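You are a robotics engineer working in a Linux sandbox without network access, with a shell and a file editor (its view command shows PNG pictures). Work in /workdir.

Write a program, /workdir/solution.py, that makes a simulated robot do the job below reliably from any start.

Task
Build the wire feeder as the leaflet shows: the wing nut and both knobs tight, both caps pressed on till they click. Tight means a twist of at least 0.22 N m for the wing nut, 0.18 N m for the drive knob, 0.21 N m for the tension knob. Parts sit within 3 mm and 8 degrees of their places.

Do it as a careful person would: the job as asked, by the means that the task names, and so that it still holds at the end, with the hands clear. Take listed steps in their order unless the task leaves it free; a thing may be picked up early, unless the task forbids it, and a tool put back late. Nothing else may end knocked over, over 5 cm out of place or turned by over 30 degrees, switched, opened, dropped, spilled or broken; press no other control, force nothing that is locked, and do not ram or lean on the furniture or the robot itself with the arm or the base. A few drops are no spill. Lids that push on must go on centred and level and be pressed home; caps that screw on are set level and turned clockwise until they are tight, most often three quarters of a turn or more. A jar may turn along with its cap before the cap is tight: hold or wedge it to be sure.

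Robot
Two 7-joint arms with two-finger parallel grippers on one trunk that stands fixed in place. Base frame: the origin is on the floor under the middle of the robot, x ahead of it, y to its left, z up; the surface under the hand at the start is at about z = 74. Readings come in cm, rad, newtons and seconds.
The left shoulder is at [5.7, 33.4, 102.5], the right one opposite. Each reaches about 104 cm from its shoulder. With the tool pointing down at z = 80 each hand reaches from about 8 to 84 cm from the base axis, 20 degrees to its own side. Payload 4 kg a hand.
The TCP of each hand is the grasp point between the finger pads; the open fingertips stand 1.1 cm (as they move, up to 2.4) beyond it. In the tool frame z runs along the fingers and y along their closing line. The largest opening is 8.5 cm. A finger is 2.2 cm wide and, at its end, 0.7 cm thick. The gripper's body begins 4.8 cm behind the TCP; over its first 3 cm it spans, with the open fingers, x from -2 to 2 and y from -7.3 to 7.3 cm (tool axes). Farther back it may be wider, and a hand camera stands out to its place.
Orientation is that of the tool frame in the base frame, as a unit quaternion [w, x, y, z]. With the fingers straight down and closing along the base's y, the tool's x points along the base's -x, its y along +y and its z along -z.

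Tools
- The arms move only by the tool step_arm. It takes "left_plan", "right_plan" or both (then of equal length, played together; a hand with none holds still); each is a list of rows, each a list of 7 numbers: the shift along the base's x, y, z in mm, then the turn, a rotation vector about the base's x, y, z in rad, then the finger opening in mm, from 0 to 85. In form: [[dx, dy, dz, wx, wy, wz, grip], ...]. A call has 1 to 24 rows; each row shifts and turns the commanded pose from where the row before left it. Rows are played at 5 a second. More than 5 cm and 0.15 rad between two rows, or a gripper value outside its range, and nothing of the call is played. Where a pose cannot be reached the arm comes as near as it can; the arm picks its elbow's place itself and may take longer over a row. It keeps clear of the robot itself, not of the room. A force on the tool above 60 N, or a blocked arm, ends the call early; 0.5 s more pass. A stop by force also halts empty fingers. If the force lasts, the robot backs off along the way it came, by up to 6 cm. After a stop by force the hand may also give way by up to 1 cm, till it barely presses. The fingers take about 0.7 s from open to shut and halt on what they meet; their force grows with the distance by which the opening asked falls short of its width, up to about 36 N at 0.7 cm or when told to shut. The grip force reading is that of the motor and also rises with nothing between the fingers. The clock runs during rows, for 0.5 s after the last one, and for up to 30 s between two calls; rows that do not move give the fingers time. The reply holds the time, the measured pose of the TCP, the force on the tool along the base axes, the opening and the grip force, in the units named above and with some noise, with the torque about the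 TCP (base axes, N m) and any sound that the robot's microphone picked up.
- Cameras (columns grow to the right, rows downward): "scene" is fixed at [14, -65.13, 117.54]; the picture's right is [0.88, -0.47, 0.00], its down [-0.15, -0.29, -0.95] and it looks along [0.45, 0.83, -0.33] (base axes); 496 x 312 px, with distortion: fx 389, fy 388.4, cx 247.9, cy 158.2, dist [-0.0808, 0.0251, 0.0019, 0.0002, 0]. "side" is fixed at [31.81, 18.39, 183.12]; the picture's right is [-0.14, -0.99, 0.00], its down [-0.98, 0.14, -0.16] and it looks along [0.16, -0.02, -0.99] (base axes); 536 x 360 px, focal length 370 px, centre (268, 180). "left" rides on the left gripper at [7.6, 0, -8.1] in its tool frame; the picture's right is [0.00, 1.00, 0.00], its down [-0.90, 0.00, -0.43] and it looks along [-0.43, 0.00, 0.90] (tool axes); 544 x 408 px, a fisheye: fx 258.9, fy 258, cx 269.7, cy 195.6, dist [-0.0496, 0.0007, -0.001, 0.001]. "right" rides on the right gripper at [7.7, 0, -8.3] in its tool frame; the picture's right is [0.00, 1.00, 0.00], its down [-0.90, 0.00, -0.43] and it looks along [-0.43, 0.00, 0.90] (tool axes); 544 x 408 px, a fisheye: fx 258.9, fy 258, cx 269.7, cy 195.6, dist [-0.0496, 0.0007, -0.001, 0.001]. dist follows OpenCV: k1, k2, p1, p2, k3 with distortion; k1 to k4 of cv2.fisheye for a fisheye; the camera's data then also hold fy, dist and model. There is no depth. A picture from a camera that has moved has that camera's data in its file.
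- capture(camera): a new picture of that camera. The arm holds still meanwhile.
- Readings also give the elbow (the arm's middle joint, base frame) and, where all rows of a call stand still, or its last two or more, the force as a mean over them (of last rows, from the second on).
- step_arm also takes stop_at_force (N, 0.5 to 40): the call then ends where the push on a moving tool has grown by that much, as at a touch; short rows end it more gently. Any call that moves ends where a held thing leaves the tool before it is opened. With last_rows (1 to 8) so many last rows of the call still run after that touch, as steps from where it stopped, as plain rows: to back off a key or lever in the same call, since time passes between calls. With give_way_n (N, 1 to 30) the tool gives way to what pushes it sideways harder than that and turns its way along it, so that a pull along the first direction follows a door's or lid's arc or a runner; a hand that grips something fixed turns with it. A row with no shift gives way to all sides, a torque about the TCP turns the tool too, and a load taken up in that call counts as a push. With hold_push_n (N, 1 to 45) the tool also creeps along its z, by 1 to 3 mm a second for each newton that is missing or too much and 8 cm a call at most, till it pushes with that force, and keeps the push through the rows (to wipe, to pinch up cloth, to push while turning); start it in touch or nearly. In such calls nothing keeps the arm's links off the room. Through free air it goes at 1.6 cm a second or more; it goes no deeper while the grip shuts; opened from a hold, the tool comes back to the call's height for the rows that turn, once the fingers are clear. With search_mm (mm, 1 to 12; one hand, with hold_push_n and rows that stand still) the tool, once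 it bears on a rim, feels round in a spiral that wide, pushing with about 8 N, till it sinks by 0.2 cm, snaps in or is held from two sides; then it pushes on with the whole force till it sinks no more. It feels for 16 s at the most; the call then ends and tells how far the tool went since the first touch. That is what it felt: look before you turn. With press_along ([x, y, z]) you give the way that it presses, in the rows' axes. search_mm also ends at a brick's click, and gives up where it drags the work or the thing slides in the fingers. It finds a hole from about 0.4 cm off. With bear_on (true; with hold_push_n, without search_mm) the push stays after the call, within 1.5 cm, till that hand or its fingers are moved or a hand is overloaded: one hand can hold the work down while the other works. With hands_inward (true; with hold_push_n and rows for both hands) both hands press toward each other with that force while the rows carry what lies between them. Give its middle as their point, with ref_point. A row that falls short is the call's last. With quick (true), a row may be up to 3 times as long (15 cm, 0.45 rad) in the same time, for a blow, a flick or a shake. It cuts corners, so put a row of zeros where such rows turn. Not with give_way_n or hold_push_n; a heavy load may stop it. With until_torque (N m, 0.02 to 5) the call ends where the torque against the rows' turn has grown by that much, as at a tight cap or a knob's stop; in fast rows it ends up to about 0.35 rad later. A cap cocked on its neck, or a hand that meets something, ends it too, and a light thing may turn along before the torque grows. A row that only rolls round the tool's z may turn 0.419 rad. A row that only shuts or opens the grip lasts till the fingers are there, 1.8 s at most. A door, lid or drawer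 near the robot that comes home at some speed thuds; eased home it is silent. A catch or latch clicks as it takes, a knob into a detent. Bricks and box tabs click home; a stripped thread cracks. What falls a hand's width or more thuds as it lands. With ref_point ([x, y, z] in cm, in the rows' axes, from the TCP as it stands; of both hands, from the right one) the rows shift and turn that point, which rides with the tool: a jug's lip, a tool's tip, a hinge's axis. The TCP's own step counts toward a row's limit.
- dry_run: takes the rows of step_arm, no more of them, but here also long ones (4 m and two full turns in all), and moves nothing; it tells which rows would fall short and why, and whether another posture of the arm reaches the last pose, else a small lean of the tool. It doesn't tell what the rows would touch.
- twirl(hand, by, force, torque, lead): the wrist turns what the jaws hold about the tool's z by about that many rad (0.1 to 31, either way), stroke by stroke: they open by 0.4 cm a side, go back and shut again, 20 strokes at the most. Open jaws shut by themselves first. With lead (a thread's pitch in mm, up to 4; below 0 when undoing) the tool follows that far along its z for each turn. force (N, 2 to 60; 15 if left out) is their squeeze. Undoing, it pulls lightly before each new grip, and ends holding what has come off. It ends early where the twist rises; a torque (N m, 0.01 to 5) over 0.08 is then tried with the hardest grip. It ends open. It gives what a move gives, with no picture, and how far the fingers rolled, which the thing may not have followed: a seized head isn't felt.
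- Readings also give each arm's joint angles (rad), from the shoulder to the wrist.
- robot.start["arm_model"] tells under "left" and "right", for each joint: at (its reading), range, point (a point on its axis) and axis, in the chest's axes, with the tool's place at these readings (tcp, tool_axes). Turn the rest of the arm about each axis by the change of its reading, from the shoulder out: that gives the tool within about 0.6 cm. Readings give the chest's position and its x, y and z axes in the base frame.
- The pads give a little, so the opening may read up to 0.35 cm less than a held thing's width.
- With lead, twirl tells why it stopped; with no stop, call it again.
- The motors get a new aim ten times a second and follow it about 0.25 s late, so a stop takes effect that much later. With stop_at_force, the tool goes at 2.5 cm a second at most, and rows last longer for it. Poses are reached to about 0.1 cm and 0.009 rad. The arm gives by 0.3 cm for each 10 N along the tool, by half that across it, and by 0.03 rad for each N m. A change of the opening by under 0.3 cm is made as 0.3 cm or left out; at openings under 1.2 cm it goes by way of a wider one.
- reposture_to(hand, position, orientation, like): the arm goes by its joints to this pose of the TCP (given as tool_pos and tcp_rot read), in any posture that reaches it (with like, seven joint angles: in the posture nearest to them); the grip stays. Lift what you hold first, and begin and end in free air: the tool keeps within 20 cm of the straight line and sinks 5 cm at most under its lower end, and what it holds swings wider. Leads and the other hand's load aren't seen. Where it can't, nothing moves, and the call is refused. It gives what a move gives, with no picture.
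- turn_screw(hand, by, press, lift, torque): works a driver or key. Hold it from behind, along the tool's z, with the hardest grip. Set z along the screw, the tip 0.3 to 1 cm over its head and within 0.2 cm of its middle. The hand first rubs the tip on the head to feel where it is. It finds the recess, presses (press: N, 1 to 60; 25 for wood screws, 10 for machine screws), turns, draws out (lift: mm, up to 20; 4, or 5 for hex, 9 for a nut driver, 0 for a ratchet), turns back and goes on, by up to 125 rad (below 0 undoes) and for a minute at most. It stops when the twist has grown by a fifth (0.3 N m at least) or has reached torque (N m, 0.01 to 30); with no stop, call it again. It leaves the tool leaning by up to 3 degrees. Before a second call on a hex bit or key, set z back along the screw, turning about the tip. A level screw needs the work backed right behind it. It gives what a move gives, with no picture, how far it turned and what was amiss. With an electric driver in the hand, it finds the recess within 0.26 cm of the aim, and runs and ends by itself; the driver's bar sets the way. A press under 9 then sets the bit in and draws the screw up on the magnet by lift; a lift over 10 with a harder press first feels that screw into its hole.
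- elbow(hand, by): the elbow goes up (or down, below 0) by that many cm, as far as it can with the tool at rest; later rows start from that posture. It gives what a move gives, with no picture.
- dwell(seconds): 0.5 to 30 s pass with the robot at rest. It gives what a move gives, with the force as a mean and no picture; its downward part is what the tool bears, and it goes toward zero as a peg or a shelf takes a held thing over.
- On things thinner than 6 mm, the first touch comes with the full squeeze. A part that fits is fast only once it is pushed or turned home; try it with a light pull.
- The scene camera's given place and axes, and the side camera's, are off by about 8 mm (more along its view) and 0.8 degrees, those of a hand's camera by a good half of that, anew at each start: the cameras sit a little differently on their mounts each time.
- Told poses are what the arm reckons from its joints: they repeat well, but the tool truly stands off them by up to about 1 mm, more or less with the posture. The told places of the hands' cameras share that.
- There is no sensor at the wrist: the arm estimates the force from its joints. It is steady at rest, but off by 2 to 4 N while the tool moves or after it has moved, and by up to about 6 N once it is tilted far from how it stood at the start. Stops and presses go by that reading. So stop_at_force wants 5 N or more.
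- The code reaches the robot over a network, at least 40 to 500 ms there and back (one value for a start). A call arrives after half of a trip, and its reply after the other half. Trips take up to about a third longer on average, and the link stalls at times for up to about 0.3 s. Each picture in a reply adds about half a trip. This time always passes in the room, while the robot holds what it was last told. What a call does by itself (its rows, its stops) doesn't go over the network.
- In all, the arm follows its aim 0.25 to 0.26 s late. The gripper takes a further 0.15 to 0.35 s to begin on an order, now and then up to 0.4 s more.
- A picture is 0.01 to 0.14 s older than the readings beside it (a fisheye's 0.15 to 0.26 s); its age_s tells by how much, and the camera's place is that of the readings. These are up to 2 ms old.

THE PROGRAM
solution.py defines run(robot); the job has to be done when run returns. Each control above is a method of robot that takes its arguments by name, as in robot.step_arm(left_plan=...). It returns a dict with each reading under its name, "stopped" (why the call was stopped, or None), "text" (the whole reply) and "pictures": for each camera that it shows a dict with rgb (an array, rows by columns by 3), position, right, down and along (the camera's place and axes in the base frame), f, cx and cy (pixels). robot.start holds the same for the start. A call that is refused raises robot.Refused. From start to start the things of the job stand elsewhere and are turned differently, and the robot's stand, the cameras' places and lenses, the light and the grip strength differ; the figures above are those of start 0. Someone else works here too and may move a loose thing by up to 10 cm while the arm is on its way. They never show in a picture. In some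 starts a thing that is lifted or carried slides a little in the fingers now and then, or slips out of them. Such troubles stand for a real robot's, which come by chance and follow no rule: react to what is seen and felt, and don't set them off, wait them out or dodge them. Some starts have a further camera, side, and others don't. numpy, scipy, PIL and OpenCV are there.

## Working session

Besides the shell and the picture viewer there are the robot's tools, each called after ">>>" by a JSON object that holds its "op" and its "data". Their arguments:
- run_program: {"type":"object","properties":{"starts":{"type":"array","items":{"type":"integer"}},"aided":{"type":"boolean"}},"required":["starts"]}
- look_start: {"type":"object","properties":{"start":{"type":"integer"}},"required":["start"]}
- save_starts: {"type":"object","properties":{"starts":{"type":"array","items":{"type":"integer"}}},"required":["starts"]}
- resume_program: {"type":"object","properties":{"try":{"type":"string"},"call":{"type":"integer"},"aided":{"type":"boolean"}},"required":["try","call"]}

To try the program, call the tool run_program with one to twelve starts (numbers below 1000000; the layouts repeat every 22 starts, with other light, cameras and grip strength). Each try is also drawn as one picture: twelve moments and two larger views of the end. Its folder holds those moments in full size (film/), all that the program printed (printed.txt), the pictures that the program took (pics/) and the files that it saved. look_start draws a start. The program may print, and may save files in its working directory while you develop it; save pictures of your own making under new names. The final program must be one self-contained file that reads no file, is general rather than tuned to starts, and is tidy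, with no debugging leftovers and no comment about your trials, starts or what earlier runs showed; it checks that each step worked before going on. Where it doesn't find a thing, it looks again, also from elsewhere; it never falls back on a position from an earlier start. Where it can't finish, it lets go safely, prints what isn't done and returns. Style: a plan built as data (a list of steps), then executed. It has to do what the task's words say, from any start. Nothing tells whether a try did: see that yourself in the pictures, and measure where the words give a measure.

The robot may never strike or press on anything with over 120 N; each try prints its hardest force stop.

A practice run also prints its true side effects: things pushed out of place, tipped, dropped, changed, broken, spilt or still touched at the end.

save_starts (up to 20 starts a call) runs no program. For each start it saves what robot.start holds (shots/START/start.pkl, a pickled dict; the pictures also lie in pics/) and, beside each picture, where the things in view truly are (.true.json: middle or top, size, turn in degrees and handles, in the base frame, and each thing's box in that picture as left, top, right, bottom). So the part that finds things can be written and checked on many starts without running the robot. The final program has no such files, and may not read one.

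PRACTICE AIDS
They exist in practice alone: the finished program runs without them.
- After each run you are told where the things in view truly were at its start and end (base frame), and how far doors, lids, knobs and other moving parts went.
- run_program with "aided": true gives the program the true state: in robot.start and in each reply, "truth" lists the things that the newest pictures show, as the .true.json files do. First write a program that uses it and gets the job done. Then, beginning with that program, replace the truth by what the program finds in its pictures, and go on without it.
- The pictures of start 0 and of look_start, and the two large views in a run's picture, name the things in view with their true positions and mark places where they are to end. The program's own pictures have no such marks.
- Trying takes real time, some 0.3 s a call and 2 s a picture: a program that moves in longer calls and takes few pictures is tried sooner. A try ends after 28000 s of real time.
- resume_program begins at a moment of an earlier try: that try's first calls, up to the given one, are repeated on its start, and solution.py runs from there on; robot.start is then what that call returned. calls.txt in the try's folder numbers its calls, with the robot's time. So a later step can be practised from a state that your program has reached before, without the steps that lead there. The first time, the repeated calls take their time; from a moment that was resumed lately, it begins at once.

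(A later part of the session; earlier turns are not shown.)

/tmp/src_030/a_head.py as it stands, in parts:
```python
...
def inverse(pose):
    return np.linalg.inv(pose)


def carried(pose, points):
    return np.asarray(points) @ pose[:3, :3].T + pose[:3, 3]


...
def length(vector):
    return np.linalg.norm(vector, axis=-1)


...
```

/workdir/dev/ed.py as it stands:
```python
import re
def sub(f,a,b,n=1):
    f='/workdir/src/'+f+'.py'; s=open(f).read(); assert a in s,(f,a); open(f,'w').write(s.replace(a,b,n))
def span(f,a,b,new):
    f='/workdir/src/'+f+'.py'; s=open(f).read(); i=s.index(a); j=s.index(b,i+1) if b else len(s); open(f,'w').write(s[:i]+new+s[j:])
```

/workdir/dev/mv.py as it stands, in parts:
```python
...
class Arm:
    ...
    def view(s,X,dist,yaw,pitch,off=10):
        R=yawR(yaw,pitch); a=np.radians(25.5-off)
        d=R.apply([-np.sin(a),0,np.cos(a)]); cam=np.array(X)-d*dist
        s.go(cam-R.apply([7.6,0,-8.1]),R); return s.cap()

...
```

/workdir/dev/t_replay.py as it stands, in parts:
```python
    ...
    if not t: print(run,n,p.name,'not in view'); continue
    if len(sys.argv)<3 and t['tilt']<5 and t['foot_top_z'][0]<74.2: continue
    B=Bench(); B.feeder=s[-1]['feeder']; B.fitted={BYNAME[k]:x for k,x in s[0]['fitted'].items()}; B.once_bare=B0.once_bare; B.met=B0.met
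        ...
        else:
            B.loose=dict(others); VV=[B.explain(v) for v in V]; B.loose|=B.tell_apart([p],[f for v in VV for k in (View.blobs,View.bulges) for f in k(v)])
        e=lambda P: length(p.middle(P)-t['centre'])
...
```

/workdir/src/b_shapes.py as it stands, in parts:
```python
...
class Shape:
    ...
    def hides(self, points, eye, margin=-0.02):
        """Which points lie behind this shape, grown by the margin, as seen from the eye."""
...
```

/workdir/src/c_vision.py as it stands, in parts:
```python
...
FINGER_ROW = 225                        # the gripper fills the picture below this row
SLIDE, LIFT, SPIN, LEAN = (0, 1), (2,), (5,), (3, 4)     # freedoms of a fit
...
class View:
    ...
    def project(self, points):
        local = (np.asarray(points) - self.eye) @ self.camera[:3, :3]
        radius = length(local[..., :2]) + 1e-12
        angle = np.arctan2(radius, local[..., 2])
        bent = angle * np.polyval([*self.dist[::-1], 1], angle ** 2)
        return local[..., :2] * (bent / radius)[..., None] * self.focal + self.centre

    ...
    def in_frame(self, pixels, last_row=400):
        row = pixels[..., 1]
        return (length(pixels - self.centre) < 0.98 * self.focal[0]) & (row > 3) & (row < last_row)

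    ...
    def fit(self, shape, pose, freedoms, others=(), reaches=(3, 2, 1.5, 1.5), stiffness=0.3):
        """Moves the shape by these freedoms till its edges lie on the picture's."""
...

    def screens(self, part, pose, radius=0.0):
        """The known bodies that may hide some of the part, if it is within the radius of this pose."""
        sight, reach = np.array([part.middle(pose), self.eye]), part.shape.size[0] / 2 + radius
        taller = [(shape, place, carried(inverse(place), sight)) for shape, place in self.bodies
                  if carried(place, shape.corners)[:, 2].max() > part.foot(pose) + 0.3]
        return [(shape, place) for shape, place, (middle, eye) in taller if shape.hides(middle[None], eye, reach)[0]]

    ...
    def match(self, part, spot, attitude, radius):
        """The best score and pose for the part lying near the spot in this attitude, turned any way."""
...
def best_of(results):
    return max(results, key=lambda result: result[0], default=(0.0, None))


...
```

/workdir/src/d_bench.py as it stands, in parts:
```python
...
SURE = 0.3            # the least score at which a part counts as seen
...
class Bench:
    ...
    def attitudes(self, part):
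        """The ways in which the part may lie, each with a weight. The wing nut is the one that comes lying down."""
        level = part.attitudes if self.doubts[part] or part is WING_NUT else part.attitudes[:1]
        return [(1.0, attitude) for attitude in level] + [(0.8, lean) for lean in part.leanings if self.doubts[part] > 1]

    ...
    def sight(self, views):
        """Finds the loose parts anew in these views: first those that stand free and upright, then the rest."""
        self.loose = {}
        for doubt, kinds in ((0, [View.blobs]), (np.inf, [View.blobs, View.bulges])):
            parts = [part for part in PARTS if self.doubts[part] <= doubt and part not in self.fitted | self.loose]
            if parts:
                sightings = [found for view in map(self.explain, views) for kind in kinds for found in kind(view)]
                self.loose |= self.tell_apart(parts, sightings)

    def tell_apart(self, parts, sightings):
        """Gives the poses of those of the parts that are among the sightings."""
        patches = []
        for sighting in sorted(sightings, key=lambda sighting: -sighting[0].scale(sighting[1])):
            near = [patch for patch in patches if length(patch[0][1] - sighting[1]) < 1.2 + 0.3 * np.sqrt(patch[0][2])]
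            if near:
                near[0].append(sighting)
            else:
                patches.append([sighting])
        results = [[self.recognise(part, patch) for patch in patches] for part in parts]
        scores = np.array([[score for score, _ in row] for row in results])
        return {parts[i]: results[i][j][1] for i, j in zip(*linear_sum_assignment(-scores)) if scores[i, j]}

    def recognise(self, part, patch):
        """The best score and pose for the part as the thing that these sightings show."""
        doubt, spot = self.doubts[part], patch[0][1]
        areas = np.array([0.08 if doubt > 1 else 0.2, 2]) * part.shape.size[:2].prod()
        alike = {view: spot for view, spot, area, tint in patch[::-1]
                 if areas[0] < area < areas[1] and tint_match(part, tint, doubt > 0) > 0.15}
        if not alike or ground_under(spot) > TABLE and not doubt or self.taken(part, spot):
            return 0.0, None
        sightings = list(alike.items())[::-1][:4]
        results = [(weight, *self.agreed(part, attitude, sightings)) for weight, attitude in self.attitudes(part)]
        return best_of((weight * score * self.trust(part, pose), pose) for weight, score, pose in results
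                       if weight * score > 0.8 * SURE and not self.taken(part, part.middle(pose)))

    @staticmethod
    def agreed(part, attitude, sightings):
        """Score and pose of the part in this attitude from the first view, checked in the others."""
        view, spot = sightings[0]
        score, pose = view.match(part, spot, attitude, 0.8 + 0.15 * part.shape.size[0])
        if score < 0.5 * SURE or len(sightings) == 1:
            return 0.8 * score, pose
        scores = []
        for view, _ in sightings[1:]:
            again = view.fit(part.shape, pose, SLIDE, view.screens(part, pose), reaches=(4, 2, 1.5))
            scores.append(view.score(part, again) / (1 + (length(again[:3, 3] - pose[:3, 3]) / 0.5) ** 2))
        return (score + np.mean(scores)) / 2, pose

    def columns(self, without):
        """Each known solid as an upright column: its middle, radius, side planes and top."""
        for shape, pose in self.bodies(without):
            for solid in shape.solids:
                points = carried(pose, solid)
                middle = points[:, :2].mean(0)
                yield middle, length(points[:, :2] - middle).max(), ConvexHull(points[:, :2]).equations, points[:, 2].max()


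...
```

```bash
cd /workdir; cat > /tmp/e8.py <<'EOF'
exec(open('/workdir/dev/ed.py').read())
sub('c_vision','''    def screens(self''','''    def shows(self, point):
        """Whether the point is in the picture and not behind a known body."""
        return self.in_frame(self.project(point), FINGER_ROW) and not any(
            shape.hides(*carried(inverse(place), [[point], [self.eye]]), 0.3)[0] for shape, place in self.bodies)

    def screens(self''')
span('d_bench','''        sightings = list(alike''','''        return best_of((weight * score * self.trust''','''        first, *others = [*reversed(alike), *sorted(views, key=lambda view: length(view.eye - spot))]
        others = [view for view in dict.fromkeys(others) if view is not first and (view in alike or view.shows(spot))]
        results = [(weight, *self.agreed(part, attitude, first, alike[first], others[:3]))
                   for weight, attitude in self.attitudes(part)]
''')
span('d_bench','''    def agreed''','''    def columns''','''    def agreed(part, attitude, view, spot, others):
        """Score and pose of the part in this attitude from one view, checked in the others."""
        score, pose = view.match(part, spot, attitude, 0.8 + 0.15 * part.shape.size[0])
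        if score < 0.5 * SURE or not others:
            return 0.8 * score, pose
        scores = []
        for other in others:
            again = other.fit(part.shape, pose, SLIDE, other.screens(part, pose), reaches=(4, 2, 1.5))
            scores.append(other.score(part, again) / (1 + (length(again[:3, 3] - pose[:3, 3]) / 0.5) ** 2))
        return (score + np.mean(scores)) / 2, pose

''')
sub('d_bench','def recognise(self, part, patch):','def recognise(self, part, patch, views):')
sub('d_bench','def tell_apart(self, parts, sightings):','def tell_apart(self, parts, sightings, views):')
sub('d_bench','self.recognise(part, patch) for','self.recognise(part, patch, views) for')
sub('d_bench','self.tell_apart(parts, sightings)','self.tell_apart(parts, sightings, views)')
EOF
python3 /tmp/e8.py; sed -i 's/for f in k(v)\])/for f in k(v)],VV)/' dev/t_replay.py; grep -n "alike = " -A12 src/d_bench.py; export OMP_NUM_THREADS=1; sed -i "s/^    if len(sys.argv)<3 and t/    if p is ARM and len(sys.argv)<3: continue\n&/" dev/t_replay.py; (for r in 032_start11 032_start12 031_start7 031_start8 031_start9 032_start10  032_start13; do echo $r; done) | timeout 575 xargs -P2 -I{} sh -c 'python3 dev/t_replay.py {} > /tmp/rp_{}.txt 2>&1'; cat /tmp/rp_03*.txt | sed 's/ pin [0-9.]*//g; s/  */ /g; s/ \[[^]]*\] [0-9]* |/ |/; s/ [0-9]*s\b//g'
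```

```text
170:        alike = {view: spot for view, spot, area, tint in patch[::-1]
171-                 if areas[0] < area < areas[1] and tint_match(part, tint, doubt > 0) > 0.15}
172-        if not alike or ground_under(spot) > TABLE and not doubt or self.taken(part, spot):
173-            return 0.0, None
174-        first, *others = [*reversed(alike), *sorted(views, key=lambda view: length(view.eye - spot))]
175-        others = [view for view in dict.fromkeys(others) if view is not first and (view in alike or view.shows(spot))]
176-        results = [(weight, *self.agreed(part, attitude, first, alike[first], others[:3]))
177-                   for weight, attitude in self.attitudes(part)]
178-        return best_of((weight * score * self.trust(part, pose), pose) for weight, score, pose in results
179-                       if weight * score > 0.8 * SURE and not self.taken(part, part.middle(pose)))
180-
181-    @staticmethod
182-    def agreed(part, attitude, view, spot, others):
start7 240 inlet guide | L1 OK true 0.57 false 0.33[ 64. -39. 75.]
start7 478 drive knob | L1 OK true 0.49 false 0.30[ 65. -39. 75.]
start8 370 wing nut | L1 OK true 0.55 false 0.23[55. 16. 80.]
start8 502 shaft spacer | L1 OK true 0.56 false 0.15
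start8 580 drive knob | L1 OK true 0.42 false 0.25[58. -8. 80.]
start8 888 tension knob | L1 OK true 0.51 false 0.30[ 63. -22. 75.]
start9 139 spool | L1 OK true 0.25 false 0.16
start9 1076 inlet guide | L1 BAD(90,[58. -5. 80.]) true 0.29 false 0.27[58. -6. 80.]
start9 1165 outlet guide | L1 OK true 0.55 false 0.40[ 51. -26. 76.]
start9 1474 pivot cap | L1 OK true 0.71 false 0.20[58. -3. 80.]
start9 1569 roller cap | L1 OK true 0.74 false 0.00
start10 350 inlet guide | L1 OK true 0.44 false 0.30[ 60. -26. 75.]
start10 605 drive knob | L1 OK true 0.45 false 0.27[58. 7. 80.]
start10 1103 pivot cap | L1 BAD(90,[57. 7. 80.]) true 0.00 false 0.28[57. 7. 80.] | L2 BAD(90,[57. 7. 80.]) true 0.08 false 0.35[57. 7. 80.]
start10 1214 roller cap | L1 OK true 0.72 false 0.00
start11 174 brake spring | L1 BAD(0,[49. 14. 75.]) true 0.29 false 0.20[51. -4. 80.] | L2 OK true 0.39 false 0.33[51. -4. 80.]
start11 586 inlet guide | L1 OK true 0.26 false 0.23[ 65. -27. 75.]
start11 944 shaft spacer | L1 none true 0.00 false 0.19 | L2 BAD(0,[55. -8. 82.]) true 0.31 false 0.34[55. -8. 82.]
start11 1309 pressure roller | L1 none true 0.00 false 0.21[ 67. -27. 75.] | L2 BAD(90,[ 65. -27. 75.]) true 0.20 false 0.24[ 65. -27. 75.]
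start11 1547 tension knob | L1 OK true 0.36 false 0.19
start12 65 brake disc | L1 OK true 0.57 false 0.22[59. 22. 81.]
start12 133 spool | L1 OK true 0.51 false 0.16
start12 533 inlet guide | L1 none true 0.22 false 0.23[48. 10. 76.] | L2 OK true 0.27 false 0.23[51. 5. 80.]
start12 902 outlet guide | L1 OK true 0.26 false 0.19
start12 1411 roller cap | L1 BAD(0,[60. 8. 80.]) true 0.51 false 0.00
start13 145 spool | L1 OK true 0.65 false 0.09
start13 481 inlet guide | L1 BAD(0,[ 55. -17. 75.]) true 0.38 false 0.32[ 56. -17. 75.]
start13 706 drive knob | L1 OK true 0.43 false 0.27[ 33. -16. 75.]
start13 1208 tension knob | L1 BAD(90,[53. -3. 80.]) true 0.00 false 0.28[53. -3. 80.] | L2 OK true 0.48 false 0.38[ 55. -10. 81.]
```

```bash
cd /workdir; ls; wc -l src/*; cat dev/mk.sh; cat dev/tr.sh
```

```text
__pycache__
data
dev
dump.py
dump.txt
pics
runs
shots
solution.py
src
start0
   63 src/a_head.py
  286 src/b_shapes.py
  327 src/c_vision.py
  229 src/d_bench.py
  205 src/e_hand.py
  275 src/f_plan.py
  416 src/g_build.py
  114 src/z_debug.py
 1915 total
#!/bin/bash
cd /workdir; if [ "$1" = final ]; then cat src/[a-y]_*.py > solution.py; else cat src/*.py ${1:+dev/h_$1.py} > solution.py; fi; python3 -m py_compile solution.py && wc -l solution.py
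#!/bin/bash
# tr.sh RUN: troubles of each start
for d in /workdir/runs/$1_start*; do echo "== ${d##*/}"; grep -E "${2:-DROPPED|!!|WRONG|   found|ROUGH|take False|END|Traceback|Error}" $d/log.txt | sed -e 's/np.float64//g; s/array//g; s/  */ /g; s/[()]//g; s/^ *[0-9.]* //; s/ \]/]/g; s/\[ /[/g' | cut -c1-${3:-170}; done
```

```bash
cd /workdir; cat src/a_head.py src/b_shapes.py
```

```text
"""Builds the wire feeder of the leaflet from the loose parts on the table.

Lengths are in cm, forces in N, torques in N m and angles in degrees. A pose is a 4 x 4 matrix.
"""
from collections import Counter
from dataclasses import dataclass, replace
from functools import cached_property, lru_cache
from itertools import groupby, islice, product

import cv2
import numpy as np
from scipy.ndimage import gaussian_filter1d, maximum_filter1d
from scipy.optimize import least_squares, linear_sum_assignment
from scipy.spatial import ConvexHull
from scipy.spatial.transform import Rotation

TABLE = 74.0          # height of the table top
PLATE = 4.8           # height of the feeder's top plate over the table


class Trouble(Exception):
    """A step did not work out as it should."""


# ---------------------------------------------------------------- poses

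def shift(x=0.0, y=0.0, z=0.0):
    pose = np.eye(4)
    pose[:3, 3] = x, y, z
    return pose


def turn(x=0.0, y=0.0, z=0.0):
    """A turn by this rotation vector."""
    pose = np.eye(4)
    pose[:3, :3] = cv2.Rodrigues(np.radians([x, y, z]))[0]
    return pose


def inverse(pose):
    return np.linalg.inv(pose)


def carried(pose, points):
    return np.asarray(points) @ pose[:3, :3].T + pose[:3, 3]


def heading(pose):
    """The turn about the vertical of a pose whose y axis is level."""
    return np.degrees(np.arctan2(-pose[0, 1], pose[1, 1]))


def wrapped(angle, period=360):
    return (angle + period / 2) % period - period / 2


def length(vector):
    return np.linalg.norm(vector, axis=-1)


def unit(vector):
    return vector / (length(vector)[..., None] + 1e-12)


# ---------------------------------------------------------------- shapes

def ring(radius, z, x=0.0, y=0.0):
    angle = np.radians(np.arange(0, 360, 12))
    return np.c_[x + radius * np.cos(angle), y + radius * np.sin(angle), np.full(len(angle), z)]


def turned(*profile, at=(0.0, 0.0)):
    """Corners of a solid of revolution; the profile lists (radius, height)."""
    return np.vstack([ring(radius, z, *at) for radius, z in profile])


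def cylinder(radius, bottom, top, at=(0.0, 0.0)):
    return turned((radius, bottom), (radius, top), at=at)


def prism(outline, bottom, top):
    return np.array([(x, y, z) for z in (bottom, top) for x, y in outline], float)


def box(xs, ys, zs):
    return prism([(x, y) for x in xs for y in ys], *zs)


def square(side, z):
    return np.array([(-1, -1, 0), (1, -1, 0), (1, 1, 0), (-1, 1, 0)]) * side / 2 + (0, 0, z)


class Shape:
    """Convex solids, each given by its corners, with loops (rims of holes) drawn on their faces.

    A loop runs anticlockwise when seen from outside.
    """

    def __init__(self, solids, loops=(), spacing=0.15):
        self.solids, self.loops, self.spacing = solids, loops, spacing
        self.corners = np.vstack(solids)
        self.middle = (self.corners.min(0) + self.corners.max(0)) / 2
        self.size = np.sort(np.ptp(self.corners, axis=0))[::-1]
        self.hulls = [ConvexHull(solid) for solid in solids]
        self.planes = [np.unique(hull.equations.round(6), axis=0) for hull in self.hulls]

    def contains(self, points):
        return np.any([(points @ p[:, :3].T + p[:, 3]).max(1) < -0.01 for p in self.planes], axis=0)

    def hides(self, points, eye, margin=-0.02):
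        """Which points lie behind this shape, grown by the margin, as seen from the eye."""
        hidden = np.zeros(len(points), bool)
        for planes in self.planes:
            outside = points @ planes[:, :3].T + planes[:, 3] - margin
            rate = (eye - points) @ planes[:, :3].T + 1e-12
            crossing = -outside / rate
            enter = np.where(rate < 0, crossing, 0).max(1).clip(0)
            hidden |= enter < np.where(rate > 0, crossing, 1).min(1).clip(None, 1)
        return hidden

    def along_lines(self, lines):
        samples = []
        for a, b, *normals in lines:
            count = max(1, round(length(b - a) / self.spacing))
            samples += [(a + (b - a) * (i + 0.5) / count, unit(b - a), *normals) for i in range(count)]
        return np.array(samples).reshape(-1, 4, 3)

    @cached_property
    def wires(self):
        """For each solid: points along its edges, with their directions and the normals of the two faces."""
        wires = []
        for hull in self.hulls:
            normals = hull.equations[:, :3]
            wires.append(self.along_lines([(*hull.points[np.delete(hull.simplices[i], k)], normals[i], normals[j])
                                           for i, others in enumerate(hull.neighbors) for k, j in enumerate(others)
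                                           if i < j and normals[i] @ normals[j] < 0.9999]))
        return wires

    @cached_property
    def skins(self):
        """For each solid: its corners and points along its edges."""
        return [np.vstack([solid, wire[:, 0]]) if len(solid) < 30 else solid for solid, wire in zip(self.solids, self.wires)]

    @cached_property
    def edges(self):
        """The wires that lie on the outside and the loops, with marks for sharp edges and for loops."""
        lines = []
        for loop in self.loops:
            normal = unit(np.cross(loop[1] - loop[0], loop[2] - loop[1]))
            lines += [(a, b, normal, normal) for a, b in zip(loop, np.roll(loop, 1, 0))]
        point, along, first, second = np.vstack([*self.wires, self.along_lines(lines)]).transpose(1, 0, 2)
        step, cosine = 0.05 * (first - second), (first * second).sum(1)
        flush = (self.contains(point + step) | self.contains(point - step)) & (cosine < 0.5)
        flush &= ~self.contains(point + 0.05 * (first + second))
        keep = ~flush & ~self.contains(point)
        return point[keep], along[keep], first[keep], second[keep], cosine[keep] < 0.75, cosine[keep] > 0.9999

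    def outline(self, eye):
        """Points and directions of the edges that show from the eye, and which of them belong to loops."""
        point, along, first, second, sharp, looped = self.edges
        sight = eye - point
        facing = (sight * first).sum(1) > 0, (sight * second).sum(1) > 0
        shown = np.flatnonzero(np.where(sharp | looped, facing[0] | facing[1], facing[0] != facing[1]))
        shown = shown[~self.hides(point[shown], eye)]
        return point[shown], along[shown], looped[shown]


ANY_WAY, ALONG_Y, ALONG_X = tuple(range(0, 360, 15)), (0, 180), (90, 270)     # yaws of the tool over a hold


@dataclass(frozen=True)
class Hold:
    """A place where the fingers may take a part."""
    width: float          # between the fingers
    tip: float            # height of the fingertips over what the part rests on
    yaws: tuple = ANY_WAY
    at: tuple = (0, 0)
    asides: tuple = (0,)  # how far the part may sit from the middle of the pads
    steep: float = 60     # the hand's pitch at which the pads' lower corners have come right under the place


@dataclass(eq=False)
class Part:
    """A part in its own frame: z runs up its bore from the face that it rests on."""
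    name: str
    shape: Shape
    tint: tuple           # its colour: logarithms of red over green and of blue over green
    holds: list           # it is fitted by the first; the others serve to move it on the table
    period: int           # it looks the same after this turn about z; 0 if it is round
    tumbles: tuple        # the other ways in which it can lie: its tilt, and its roll about its own z
    side_tint: tuple = None     # its colour as it lies on its side, if that is another one

    def resting(self, attitude):
        """The part, turned like this and set on a surface at height 0."""
        return shift(z=-self.foot(attitude)) @ attitude

    def tipped(self, tilt, roll):
        """The part at rest with its top tipped toward -x."""
        return self.resting(turn(y=-tilt) @ turn(z=roll))

    @cached_property
    def attitudes(self):
        """The ways in which it can lie on a level surface; upright comes first."""
        return [self.tipped(*tumble) for tumble in ((0, 0), *self.tumbles)]

    @cached_property
    def leanings(self):
        """The ways in which it can lean or lie on other things."""
        tilts = range(30, max(tilt for tilt, _ in self.tumbles), 30)
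        leans = [(tilt, roll) for roll in range(0, self.period or 1, 90) for tilt in tilts
                 if all(length(np.subtract(tumble, (tilt, roll))) > 12 for tumble in self.tumbles)]
        return [self.tipped(*lean) for lean in leans] + [shift(z=height) for height in (0.8, 1.6, 2.4)]

    def attitude_near(self, pose):
        return max(self.attitudes, key=lambda attitude: attitude[2, :3] @ pose[2, :3])

    def attitude_of(self, pose):
        """How the part lies at this pose, whatever its place and heading."""
        x, y = pose[:2, 2]
        yaw = heading(pose) if np.hypot(x, y) < 0.1 else np.degrees(np.arctan2(-y, -x))
        return self.resting(turn(z=-yaw) @ shift(*-pose[:3, 3]) @ pose)

    def foot(self, pose):
        return carried(pose, self.shape.corners)[:, 2].min()

    def middle(self, pose):
        return carried(pose, self.shape.middle)


def washer_shape(radius, height, bore, *more):
    loops = [ring(r, height) for r in (bore, *more)] + [ring(r, 0)[::-1] for r in (bore, *more)]
    return Shape([cylinder(radius, 0, height)], loops)


def knob_shape(stem, head, neck, height, bore):
    return Shape([cylinder(stem, 0, neck), cylinder(head, neck, height)], [ring(bore, height), ring(bore, 0)[::-1]])


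def cap_shape(radius, height, bore):
    dome = turned((radius, 0), (radius, height - 0.35), (0.85 * radius, height - 0.17), (0.5 * radius, height - 0.04),
                  (0.1, height))
    return Shape([dome], [ring(bore, 0)[::-1]])


def guide_shape(*spout):
    """A block with a round spout; its profile lists (radius, x)."""
    tube = carried(shift(z=1.6) @ turn(y=90), turned(*spout))
    return Shape([box((-1.1, 1.1), (-0.8, 0.8), (0, 2.6)), tube], [square(0.85, 0)[::-1]])


def wing_nut_shape():
    wing = prism([(0.7, 0.1), (0.8, 0.1), (1.8, 1.05), (1.8, 1.8), (1.6, 2.0), (1.3, 2.0), (0.7, 1.1)], -0.15, 0.15)
    wings = [carried(turn(z=angle) @ turn(x=90), wing) for angle in (90, -90)]
    return Shape([cylinder(0.8, 0, 1.1), *wings], [ring(0.43, 1.1), ring(0.43, 0)[::-1]], 0.1)


def arm_shape():
    """The origin lies in the hole for the stud; the hole for the pivot pin lies along -x."""
    bar = prism([(-9.8, -0.8), (-9.5, -1.1), (0.8, -1.1), (1.1, -0.8), (1.1, 0.8), (0.8, 1.1), (-9.5, 1.1),
                 (-9.8, 0.8)], 0, 1)
    tab = prism([(-6.7, -1.1), (-5.5, -3.8), (-4.9, -4.3), (-4.1, -4.3), (-3.5, -3.8), (-2.3, -1.1)], 0, 1)
    return Shape([bar, tab, cylinder(0.5, 1, 3, at=(-4.5, -3.3))], [ring(0.44, 1), ring(0.44, 1, x=-8.7)], 0.25)


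def spool_shape():
    solids = [cylinder(5, 0, 0.4), cylinder(4.4, 0.4, 4), cylinder(5, 4, 4.4), cylinder(1.7, 4.4, 5.8)]
    return Shape(solids, [ring(4.2, 4.4), ring(2.2, 4.4), ring(0.85, 5.8)], 0.4)


def roll_shape():
    return Shape([turned((1.48, 0), (1.48, 1.1), (1.42, 1.2))], [square(0.85, 1.2), square(0.85, 0)[::-1]], 0.1)


ON_EDGE = ((90, 0),)
CAP_TUMBLES = ((90, 0), (180, 0))
KNOB_TUMBLES = ((69, 0), (90, 0), (180, 0))
GUIDE_TUMBLES = ((90, 90), (90, -90), (180, 0))
NUT_TUMBLES = ((90, 0), (90, 19), (90, -19), (123, 0), (180, 0))

DISC = Part('brake disc', washer_shape(2.2, 1.0, 0.85), (0.34, -0.33), [Hold(4.4, 0.15)], 0, ON_EDGE)
SPOOL = Part('spool', spool_shape(), (0.04, -0.04), [Hold(3.4, 4.65)], 0, ON_EDGE, (0.3, -0.35))
WASHER = Part('spool washer', washer_shape(1.8, 1.0, 0.48), (-0.57, -0.43), [Hold(3.6, 0.15)], 0, ON_EDGE)
SPRING = Part('brake spring', washer_shape(0.86, 2.0, 0.67), (0.05, -0.08), [Hold(1.75, 0.5)], 0, ON_EDGE)
WING_NUT = Part('wing nut', wing_nut_shape(), (0.03, -0.06), [Hold(1.6, 0.3, ALONG_X)], 180, NUT_TUMBLES)
INLET = Part('inlet guide', guide_shape((0.3, -1.1), (0.75, -2.5)), (0.02, -0.07),
             [Hold(1.6, 1.0, ALONG_Y), Hold(3.6, 0.6, ALONG_X, (-0.7, 0))], 360, (*GUIDE_TUMBLES, (90, 180)))
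OUTLET = Part('outlet guide', guide_shape((0.5, 1.1), (0.5, 2.1), (0.25, 2.9)), (0.2, -0.7),
              [Hold(1.6, 1.0, ALONG_Y), Hold(4.0, 0.6, ALONG_X, (0.9, 0))], 360, (*GUIDE_TUMBLES, (90, 0)))
SPACER = Part('shaft spacer', washer_shape(1.1, 1.0, 0.66), (-0.19, 0.34), [Hold(2.2, 0.15)], 0, ON_EDGE)
ROLL = Part('drive roll', roll_shape(), (0.0, 0.0), [Hold(3.0, 0.15)], 90, ON_EDGE)
DRIVE_KNOB = Part('drive knob', knob_shape(0.72, 1.3, 1.4, 2.8, 0.37), (0.0, 0.0), [Hold(2.6, 1.3)], 0,
                  KNOB_TUMBLES, (0.18, -0.35))
ARM = Part('pressure arm', arm_shape(), (0.21, -1.0),
           [Hold(2.2, 0.15, ALONG_Y, (-0.5, 0)), Hold(2.2, 0.15, ALONG_Y, (-8.3, 0)),
            Hold(1.0, 1.3, at=(-4.5, -3.3))], 360, ((90, 90), (158, 90)))
ROLLER = Part('pressure roller', washer_shape(1.45, 1.2, 0.57, 1.19), (0.38, -0.1),
              [Hold(2.9, 0.15, asides=(0.7, -0.7))], 0, ON_EDGE)
PIVOT_CAP = Part('pivot cap', cap_shape(1.0, 1.55, 0.4), (-0.05, 0.05), [Hold(2.0, 0.15)], 0, CAP_TUMBLES)
ROLLER_CAP = Part('roller cap', cap_shape(0.85, 1.4, 0.5), (-0.74, 0.0), [Hold(1.7, 0.15)], 0, CAP_TUMBLES)
TENSION_KNOB = Part('tension knob', knob_shape(0.85, 1.6, 1.55, 3.0, 0.45), (0.9, -0.09), [Hold(3.2, 1.4)], 0,
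                    KNOB_TUMBLES, (0.65, -0.4))
PARTS = (DISC, SPOOL, WASHER, SPRING, WING_NUT, INLET, OUTLET, SPACER, ROLL, DRIVE_KNOB, ARM, ROLLER, PIVOT_CAP,
         ROLLER_CAP, TENSION_KNOB)

# The feeder's frame: the origin is in the middle of its top plate, and the wire runs along x.
SPINDLE, INLET_PEG, OUTLET_PEG = (-7.5, 0), (2.8, 0), (11.2, 0)
SHAFT, PIVOT_PIN, ROLLER_PIN, STUD = (7.0, -1.55), (2.8, 4.85), (7.0, 1.55), (11.5, 4.85)
TOP_PLATE = Shape([box((-13.78, 13.78), (-6.97, 6.97), (-0.01, 0))], spacing=0.7)
PINS = Shape([cylinder(0.77, 0, 6.7, SPINDLE), cylinder(0.39, 6.7, 11.2, SPINDLE), cylinder(0.6, 0, 1, SHAFT),
              cylinder(0.4, 1, 3.3, SHAFT), cylinder(0.4, 0, 1.9, PIVOT_PIN), cylinder(0.38, 0, 2.4, STUD),
              box((2.4, 3.2), (-0.4, 0.4), (0, 0.85)), box((10.8, 11.6), (-0.4, 0.4), (0, 0.85))], spacing=0.3)
HOUSING = Shape([box((-14, 14), (-7.2, 7.2), (-PLATE, -0.1))], spacing=1.0)


def fingertip(opening):
    """How far the fingertips stand beyond the TCP; they swing on links as they open."""
    return np.sqrt(5.71 ** 2 - (opening / 2 - 0.55) ** 2) - 3.25


@lru_cache(maxsize=None)
def finger_shape(opening):
    """Both fingers with their links, in the tool frame."""
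    inner, tip = opening / 2, fingertip(opening)
    pad = np.vstack([box((-1.1, 1.1), (inner, inner + 0.75), (tip - 1, tip)),
                     box((-1.1, 1.1), (inner, inner + 1.4), (tip - 3.8, tip - 1))])
    link = np.vstack([box((-1.4, 1.4), (inner, inner + 2.3), (tip - 4.6, tip - 3.8)),
                      box((-1.9, 1.9), (1, min(7.3, inner + 4.6)), (-7.5, -5.8))])
    return Shape([solid * (1, side, 1) for solid in (pad, link) for side in (1, -1)], spacing=0.4)


def pad_edges(opening):
    """Points and directions of those edges of the finger pads that stand out in a hand's picture."""
    inner, tip = opening / 2, fingertip(opening)
    path = np.array([(-1, inner, tip - 3.2), (-1, inner, tip), (1, inner, tip), (1, inner + 0.75, tip)])
    samples = [((a + (b - a) * part) * (1, side, 1), unit(b - a) * (1, side, 1))
               for side in (1, -1) for a, b in zip(path, path[1:]) for part in np.linspace(0.25, 0.75, 6)]
    return np.array(samples).transpose(1, 0, 2)


PALM = Shape([box((-2, 2), (-4.3, 4.3), (-10, -4.8))])
HAND = Shape([*PALM.solids, box((-4, 4), (-4, 4), (-31, -10)), box((-5.6, -2), (-3, 3), (-11.8, -8.2)),
              box((2, 9.6), (-1.6, 1.6), (-11.5, -7.5)), box((2, 7.6), (-4.5, 4.5), (-16, -13.8))], spacing=1.0)


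@lru_cache(maxsize=None)
def hand_points(opening):
    """Points all over the hand, in the tool frame."""
    palm = [(x, y, -4.8) for x in np.linspace(-2, 2, 9) for y in np.linspace(-4, 4, 17)]
    return np.vstack([*finger_shape(opening).skins, *HAND.skins, palm])
```

```bash
cd /workdir; cat src/c_vision.py
```

```text
# ---------------------------------------------------------------- vision

WOOD_TINT = np.array([0.18, -0.31])     # the table is the colour reference in every picture
FINGER_ROW = 225                        # the gripper fills the picture below this row
SLIDE, LIFT, SPIN, LEAN = (0, 1), (2,), (5,), (3, 4)     # freedoms of a fit


def nudge(change):
    return shift(*change[:3]) @ turn(*change[3:])


def nudged(pose, change, pivot):
    """The pose, moved by a shift and a turn (base axes) about the pivot."""
    return shift(*pivot) @ nudge(change) @ shift(*-pivot) @ pose


class View:
    """A picture of a hand's fisheye camera, with the tool's pose and opening at that moment."""

    def __init__(self, picture, tool, opening, mount):
        self.rgb, self.tool, self.opening = np.asarray(picture['rgb']), tool, opening
        self.focal, self.centre = np.array([picture['f'], picture['fy']]), np.array([picture['cx'], picture['cy']])
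        self.dist = np.array(picture['dist'], float)
        axes = np.transpose([picture[key] for key in ('right', 'down', 'along')])
        self.told = shift(*picture['position'])
        self.told[:3, :3] = Rotation.from_matrix(axes).as_matrix()
        self.bodies, self.plate, self.covered, self.foreign = (), None, None, None
        self.mounted(mount)

    def mounted(self, mount):
        """Corrects the told place of the camera by how it sits on its mount."""
        self.camera = self.told @ nudge(mount)
        self.eye = self.camera[:3, 3]
        return self

    def project(self, points):
        local = (np.asarray(points) - self.eye) @ self.camera[:3, :3]
        radius = length(local[..., :2]) + 1e-12
        angle = np.arctan2(radius, local[..., 2])
        bent = angle * np.polyval([*self.dist[::-1], 1], angle ** 2)
        return local[..., :2] * (bent / radius)[..., None] * self.focal + self.centre

    def back_project(self, pixel, z):
        flat = cv2.fisheye.undistortPoints(((pixel - self.centre) / self.focal)[None, None], np.eye(3), self.dist)
        ray = self.camera[:3, :3] @ [*flat[0, 0], 1]
        return self.eye + ray * (z - self.eye[2]) / min(ray[2], -0.01)

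    def scale(self, point):
        """Pixels to a centimetre."""
        return self.focal[0] / length(point - self.eye)

    def in_frame(self, pixels, last_row=400):
        row = pixels[..., 1]
        return (length(pixels - self.centre) < 0.98 * self.focal[0]) & (row > 3) & (row < last_row)

    @staticmethod
    def sample(image, pixels):
        pixels = pixels.astype(np.float32)
        return cv2.remap(image, pixels[..., 0], pixels[..., 1], cv2.INTER_LINEAR)

    @cached_property
    def tones(self):
        """For each pixel: its tint, and its brightness over the table's, as logarithms."""
        smooth = cv2.GaussianBlur(self.rgb.astype(np.float32), (0, 0), 0.8)
        red, green, blue = np.log(smooth + 6).transpose(2, 0, 1)
        tones = np.dstack([red - green, blue - green, green])
        wood = (length(tones[..., :2] - WOOD_TINT) < 0.2) & (green > 3.8) & (smooth[..., 0] < 245)
        if wood.sum() > 500:
            tones -= np.median(tones[wood], axis=0) - (*WOOD_TINT, 0)
        glaring = (smooth[..., 0] > 245) & (smooth[..., 2] < 238) & (tones[..., 1] < -0.08)
        tones[glaring, 0] = tones[glaring, 0].clip(WOOD_TINT[0])
        glaring &= smooth[..., 1] > 245
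        tones[glaring, 1] = tones[glaring, 1].clip(None, WOOD_TINT[1])
        return tones

    @cached_property
    def things(self):
        """1 where the picture shows something other than bare table."""
        differs = length((self.tones[..., :2] - WOOD_TINT) / (0.09, 0.14)) > 1
        return cv2.morphologyEx(differs.astype(np.uint8), cv2.MORPH_OPEN, np.ones((2, 2)))

    @cached_property
    def slopes(self):
        smooth = cv2.GaussianBlur(np.log(self.rgb.astype(np.float32) + 30), (0, 0), 0.7)
        mixed = np.dstack([smooth.mean(2), 1.5 * (smooth[..., 0] - smooth[..., 1]), 1.5 * (smooth[..., 2] - smooth[..., 1])])
        return [cv2.Sobel(mixed, cv2.CV_32F, *order, scale=1 / 8) for order in ((1, 0), (0, 1))]

    @cached_property
    def light(self):
        return (self.rgb.astype(np.float32) / 255) ** 2.2

    def pixels_and_normals(self, pose, point, along):
        pixel = self.project(carried(pose, point))
        return pixel, unit(self.project(carried(pose, point + 0.01 * along)) - pixel)[:, ::-1] * (1, -1)

    def edges_of(self, shape, pose, others=()):
        """The shape's edge points that show, with their pixels, their normals in the picture and their loop marks."""
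        point, along, looped = shape.outline(carried(inverse(pose), self.eye))
        pixel, normal = self.pixels_and_normals(pose, point, along)
        point, shown = carried(pose, point), self.in_frame(pixel)
        for other, place in [(finger_shape(round(self.opening, 1)), self.tool), (PALM, self.tool), *others]:
            back = inverse(place)
            shown &= ~other.hides(carried(back, point), carried(back, self.eye), 0.1)
        return point[shown], pixel[shown], normal[shown], looped[shown]

    def edge_strength(self, pixel, normal, offsets=np.zeros((1, 2))):
        """How clearly, from 0 to 1, each of these edge points shows in the picture at each offset."""
        dx, dy = (self.sample(slope, pixel + offsets[:, None]) for slope in self.slopes)
        nx, ny = normal[:, :1], normal[:, 1:]
        across = (length(dx * nx + dy * ny) - length(dy * nx - dx * ny)).clip(0)
        return across / (across + 0.035)

    def clarity(self, shape, pose, others=()):
        """From 0 to 1: how clearly the picture shows those of the shape's edges that are in view."""
        _, pixel, normal, _ = self.edges_of(shape, pose, others)
        return self.edge_strength(pixel, normal).sum() / max(len(pixel), 10) if len(pixel) else 0.0

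    def nearest_edges(self, pixel, normal, reach):
        """Where the picture's edges cross these normals, and which ones were found."""
        steps = np.arange(-reach - 1.5, reach + 1.51, 0.25)
        line = pixel[:, None] + normal[:, None] * steps[:, None]
        tangent = normal[:, None, ::-1] * (1, -1)
        profile = sum(self.sample(self.light, line + side * tangent) for side in (-0.7, 0, 0.7)) / 3
        slope = length(gaussian_filter1d(profile, 2.5, axis=1, order=1)) * 4
        left, middle, right = slope[:, 5:-7], slope[:, 6:-6], slope[:, 7:-5]
        peaks = (middle >= left) & (middle > right)
        best = (peaks * middle / (1 + (steps[6:-6] / reach) ** 2)).argmax(1)
        left, middle, right, found = (a[np.arange(len(pixel)), best] for a in (left, middle, right, peaks))
        offset = steps[6:-6][best] + 0.125 * ((left - right) / (left - 2 * middle + right - 1e-9)).clip(-1, 1)
        return pixel + normal * offset[:, None], found & (middle > 0.03 * profile.mean((1, 2)) + 0.002)

    def fit(self, shape, pose, freedoms, others=(), reaches=(3, 2, 1.5, 1.5), stiffness=0.3):
        """Moves the shape by these freedoms till its edges lie on the picture's."""
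        basis = np.eye(6)[list(freedoms)] * (1, 1, 1, 20, 20, 20)
        start, total = pose, np.zeros(len(basis))
        pivot = carried(pose, shape.middle)
        for reach in reaches:
            point, pixel, normal, _ = self.edges_of(shape, pose, others)
            if len(point) < 8:
                break
            target, found = self.nearest_edges(pixel, normal, reach)
            error = ((target - pixel) * normal).sum(1)
            moved = [self.project(carried(nudged(np.eye(4), 0.01 * row, pivot), point)) for row in basis]
            rates = np.transpose([((m - pixel) * normal).sum(1) / 0.01 for m in moved])
            step = np.zeros(len(basis))
            for _ in range(6):
                weight = found / (1 + ((error - rates @ step) / (0.3 * reach)) ** 2)
                step = np.linalg.solve(rates.T * weight @ rates + stiffness * np.eye(len(basis)),
                                       rates.T * weight @ error - stiffness * total)
            total += step
            pose = nudged(start, total @ basis, pivot)
        return pose

    def silhouette(self, shape, pose):
        mask = np.zeros(self.rgb.shape[:2], np.uint8)
        for skin in shape.skins:
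            hull = cv2.convexHull((self.project(carried(pose, skin)) * 16).astype(np.int32))
            cv2.fillConvexPoly(mask, hull, 1, shift=4)
        return mask

    def likeness(self, part, pose, others=()):
        """From 0 to 1: how well the part's edges and colour agree with the picture."""
        _, pixel, normal, looped = self.edges_of(part.shape, pose, others)
        inside = self.silhouette(part.shape, pose)
        for other, place in [(finger_shape(round(self.opening, 1)), self.tool), *others]:
            inside &= 1 - self.silhouette(other, place)
        inside = cv2.erode(inside, np.ones((3, 3))) > 0
        if len(pixel) < 8 or inside.sum() < 8:
            return 0.0
        strength = self.edge_strength(pixel, normal)[0]
        clarity = np.sqrt(strength.mean() * strength[looped if looped.sum() > 8 else slice(None)].mean())
        return clarity * tint_match(part, self.tones[inside][:, :2].mean(0), pose[2, 2] < 0.9)

    def stands_out(self, part, pose):
        """From 0 to 1: how well the part fills a patch of something foreign that has bare ground round it."""
        inside = self.silhouette(part.shape, pose) > 0
        if not inside.any():
            return 0.0
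        gap = cv2.distanceTransform(1 - inside.astype(np.uint8), cv2.DIST_L2, 3)
        around = (gap > 1.5) & (gap < 2.5 + 0.4 * self.scale(pose[:3, 3]))
        filled, crowded = (self.foreign[area].sum() / max((~self.covered[area]).sum(), 0.5 * area.sum(), 1)
                           for area in (inside, around))
        return np.sqrt(filled) * (1 - crowded)

    def search(self, shape, poses, radius, others=(), keep=3):
        """Slides the shape over the picture from each pose; gives the likeliest poses."""
        results = []
        for pose in poses:
            _, pixel, normal, _ = self.edges_of(shape, pose, others)
            if len(pixel) < 8:
                continue
            middle = carried(pose, shape.middle)
            reach = radius * self.scale(middle)
            steps = np.linspace(-reach, reach, 2 * min(13, int(reach / 1.2) + 1) + 1)
            offsets = np.dstack(np.meshgrid(steps, steps)).reshape(-1, 2)
            every = len(pixel) // 60 + 1
            strength = self.edge_strength(pixel[::every], normal[::every], offsets).mean(1)
            moved = self.back_project(self.project(middle) + offsets[strength.argmax()], middle[2])
            results.append((strength.max(), shift(*moved - middle) @ pose))
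        return [pose for _, pose in sorted(results, key=lambda result: -result[0])[:keep]]

    def covered_by(self, bodies):
        """Where these bodies or the fingers are, or nearly."""
        masks = [self.silhouette(*body) for body in [(finger_shape(round(self.opening, 1)), self.tool), *bodies]]
        return cv2.dilate(np.max(masks, axis=0), np.ones((7, 7))) > 0

    def among(self, feeder, bodies):
        """Tells the view where the feeder and the known bodies are. Whatever else shows on the table or on the
        top plate is foreign."""
        self.bodies = [(HOUSING, feeder), *bodies]
        self.plate = cv2.erode(self.silhouette(TOP_PLATE, feeder), np.ones((5, 5))) > 0
        self.covered = self.covered_by(bodies) | self.covered_by(self.bodies[:1]) & ~self.plate
        self.foreign = (self.things > 0) & ~self.covered
        free = self.plate & ~self.covered
        if free.any():
            tones = self.tones - np.median(self.tones[free], axis=0)
            marked = (length(tones[..., :2]) > 0.1) | (abs(tones[..., 2]) > 0.35)
            marked |= np.hypot(*map(length, self.slopes)) > 0.03
            self.foreign[free] = without_holes(marked & self.plate, 4 * self.scale(feeder[:3, 3]) ** 2)[free]
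        return self

    def shows(self, point):
        """Whether the point is in the picture and not behind a known body."""
        return self.in_frame(self.project(point), FINGER_ROW) and not any(
            shape.hides(*carried(inverse(place), [[point], [self.eye]]), 0.3)[0] for shape, place in self.bodies)

    def screens(self, part, pose, radius=0.0):
        """The known bodies that may hide some of the part, if it is within the radius of this pose."""
        sight, reach = np.array([part.middle(pose), self.eye]), part.shape.size[0] / 2 + radius
        taller = [(shape, place, carried(inverse(place), sight)) for shape, place in self.bodies
                  if carried(place, shape.corners)[:, 2].max() > part.foot(pose) + 0.3]
        return [(shape, place) for shape, place, (middle, eye) in taller if shape.hides(middle[None], eye, reach)[0]]

    def score(self, part, pose):
        return self.likeness(part, pose, self.screens(part, pose)) * self.stands_out(part, pose)

    def match(self, part, spot, attitude, radius):
        """The best score and pose for the part lying near the spot in this attitude, turned any way."""
        period = part.period if abs(attitude[2, 2]) > 0.99 else 360
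        level = shift(z=ground_under(spot)) @ attitude
        spot = self.back_project(self.project(spot), part.middle(level)[2])
        poses = [turn(z=yaw) @ level for yaw in np.arange(0, period or 1, min(15, 80 / part.shape.size[0]))]
        poses = [shift(*spot - part.middle(pose)) @ pose for pose in poses]
        others = self.screens(part, poses[0], radius)
        fits = [self.fit(part.shape, pose, SLIDE + SPIN if period else SLIDE, others)
                for pose in self.search(part.shape, poses, radius, others)]
        return best_of((self.score(part, pose), pose) for pose in fits)

    def patches(self):
        return (without_holes(self.foreign, 120) & ~self.covered).astype(np.uint8)

    def sighting(self, pixel, inside):
        """The view, and the place, area and tint of the patch that it shows at this pixel."""
        spot = self.back_project(np.array(pixel, float), TABLE + 1 + PLATE * self.plate[int(pixel[1]), int(pixel[0])])
        return self, spot, inside.sum() / self.scale(spot) ** 2, self.tones[inside & self.foreign][:, :2].mean(0)

    def blobs(self):
        """A sighting of each patch that has bare ground all round it."""
        count, labels, stats, middles = cv2.connectedComponentsWithStats(self.patches())
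        for label in range(1, count):
            if 30 < stats[label, cv2.CC_STAT_AREA] < 20000 and self.foreign[labels == label].any():
                if self.in_frame(np.argwhere(labels == label)[:, ::-1], 300).all():
                    yield self.sighting(middles[label], labels == label)

    def bulges(self):
        """A sighting of each bulge of a patch: that is how a part shows that touches something else."""
        depth = cv2.GaussianBlur(cv2.distanceTransform(self.patches(), cv2.DIST_L2, 5), (0, 0), 1)
        for row, column in np.argwhere((depth == cv2.dilate(depth, np.ones((9, 9)))) & (depth > 3)).tolist():
            inside = cv2.circle(np.zeros_like(self.things), (column, row), int(depth[row, column] + 1), 1, -1) > 0
            if self.in_frame(np.array([column, row]), 300) and self.foreign[inside].any():
                yield self.sighting((column, row), inside)


def without_holes(mask, area):
    """The mask with its cracks closed and its holes up to this area filled."""
    closed = cv2.morphologyEx(mask.astype(np.uint8), cv2.MORPH_CLOSE, np.ones((3, 3)))
    _, labels, stats, _ = cv2.connectedComponentsWithStats(1 - closed, connectivity=4)
    return (closed > 0) | (stats[labels, cv2.CC_STAT_AREA] < area)


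def ground_under(point):
    return TABLE + PLATE * (point[2] > TABLE + PLATE + 0.3)


def best_of(results):
    return max(results, key=lambda result: result[0], default=(0.0, None))


def tint_match(part, tint, tipped):
    """From 0 to 1: whether this tint may be the part's, which glare can pale."""
    own = np.array([part.tint, tipped and part.side_tint or part.tint])
    strength = np.clip(own @ tint / (length(own) ** 2 + 1e-6), 0.55, 1.25)
    return np.exp(-(length(tint - strength[:, None] * own) / (0.2 + 0.1 * length(own))) ** 4).max()


def calibrate(views, feeder):
    """Finds how the camera sits on its mount, and the feeder's pose, from the top plate and the finger pads."""
    values = np.zeros(10)
    spread = np.array([0.3, 0.3, 0.4, 0.3, 0.3, 0.3, 1, 1, 0.02, 2])

    def placed(values):
        return feeder @ shift(*values[6:9]) @ turn(z=values[9])

    def errors(values):
        pose = placed(values)
        misses = np.concatenate([
            ((view.mounted(values[:6]).project(carried(pose if on_plate else view.tool, point)) - target) * normal).sum(1)
            for view, on_plate, point, target, normal in matches]) / (0.3 * reach)
        return np.r_[np.sign(misses) * np.sqrt(np.log1p(misses ** 2)), values / spread]

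    for stage, reach in enumerate((14, 8, 4, 3, 2, 1.5)):
        matches, pose = [], placed(values)
        for view in views:
            view.mounted(values[:6])
            point, pixel, normal, _ = view.edges_of(TOP_PLATE, pose, [(PINS, pose)])
            seen = [(True, carried(inverse(pose), point), pixel, normal, reach)]
            if stage > 2:
                point, along = pad_edges(view.opening)
                seen.append((False, point, *view.pixels_and_normals(view.tool, point, along), 1.5 * reach))
            for on_plate, point, pixel, normal, within in seen:
                if len(point):
                    target, found = view.nearest_edges(pixel, normal, within)
                    matches.append((view, on_plate, point[found], target[found], normal[found]))
        values = least_squares(errors, values, x_scale=spread, ftol=1e-4).x
    return values[:6], placed(values), np.median(np.abs(errors(values)))
```

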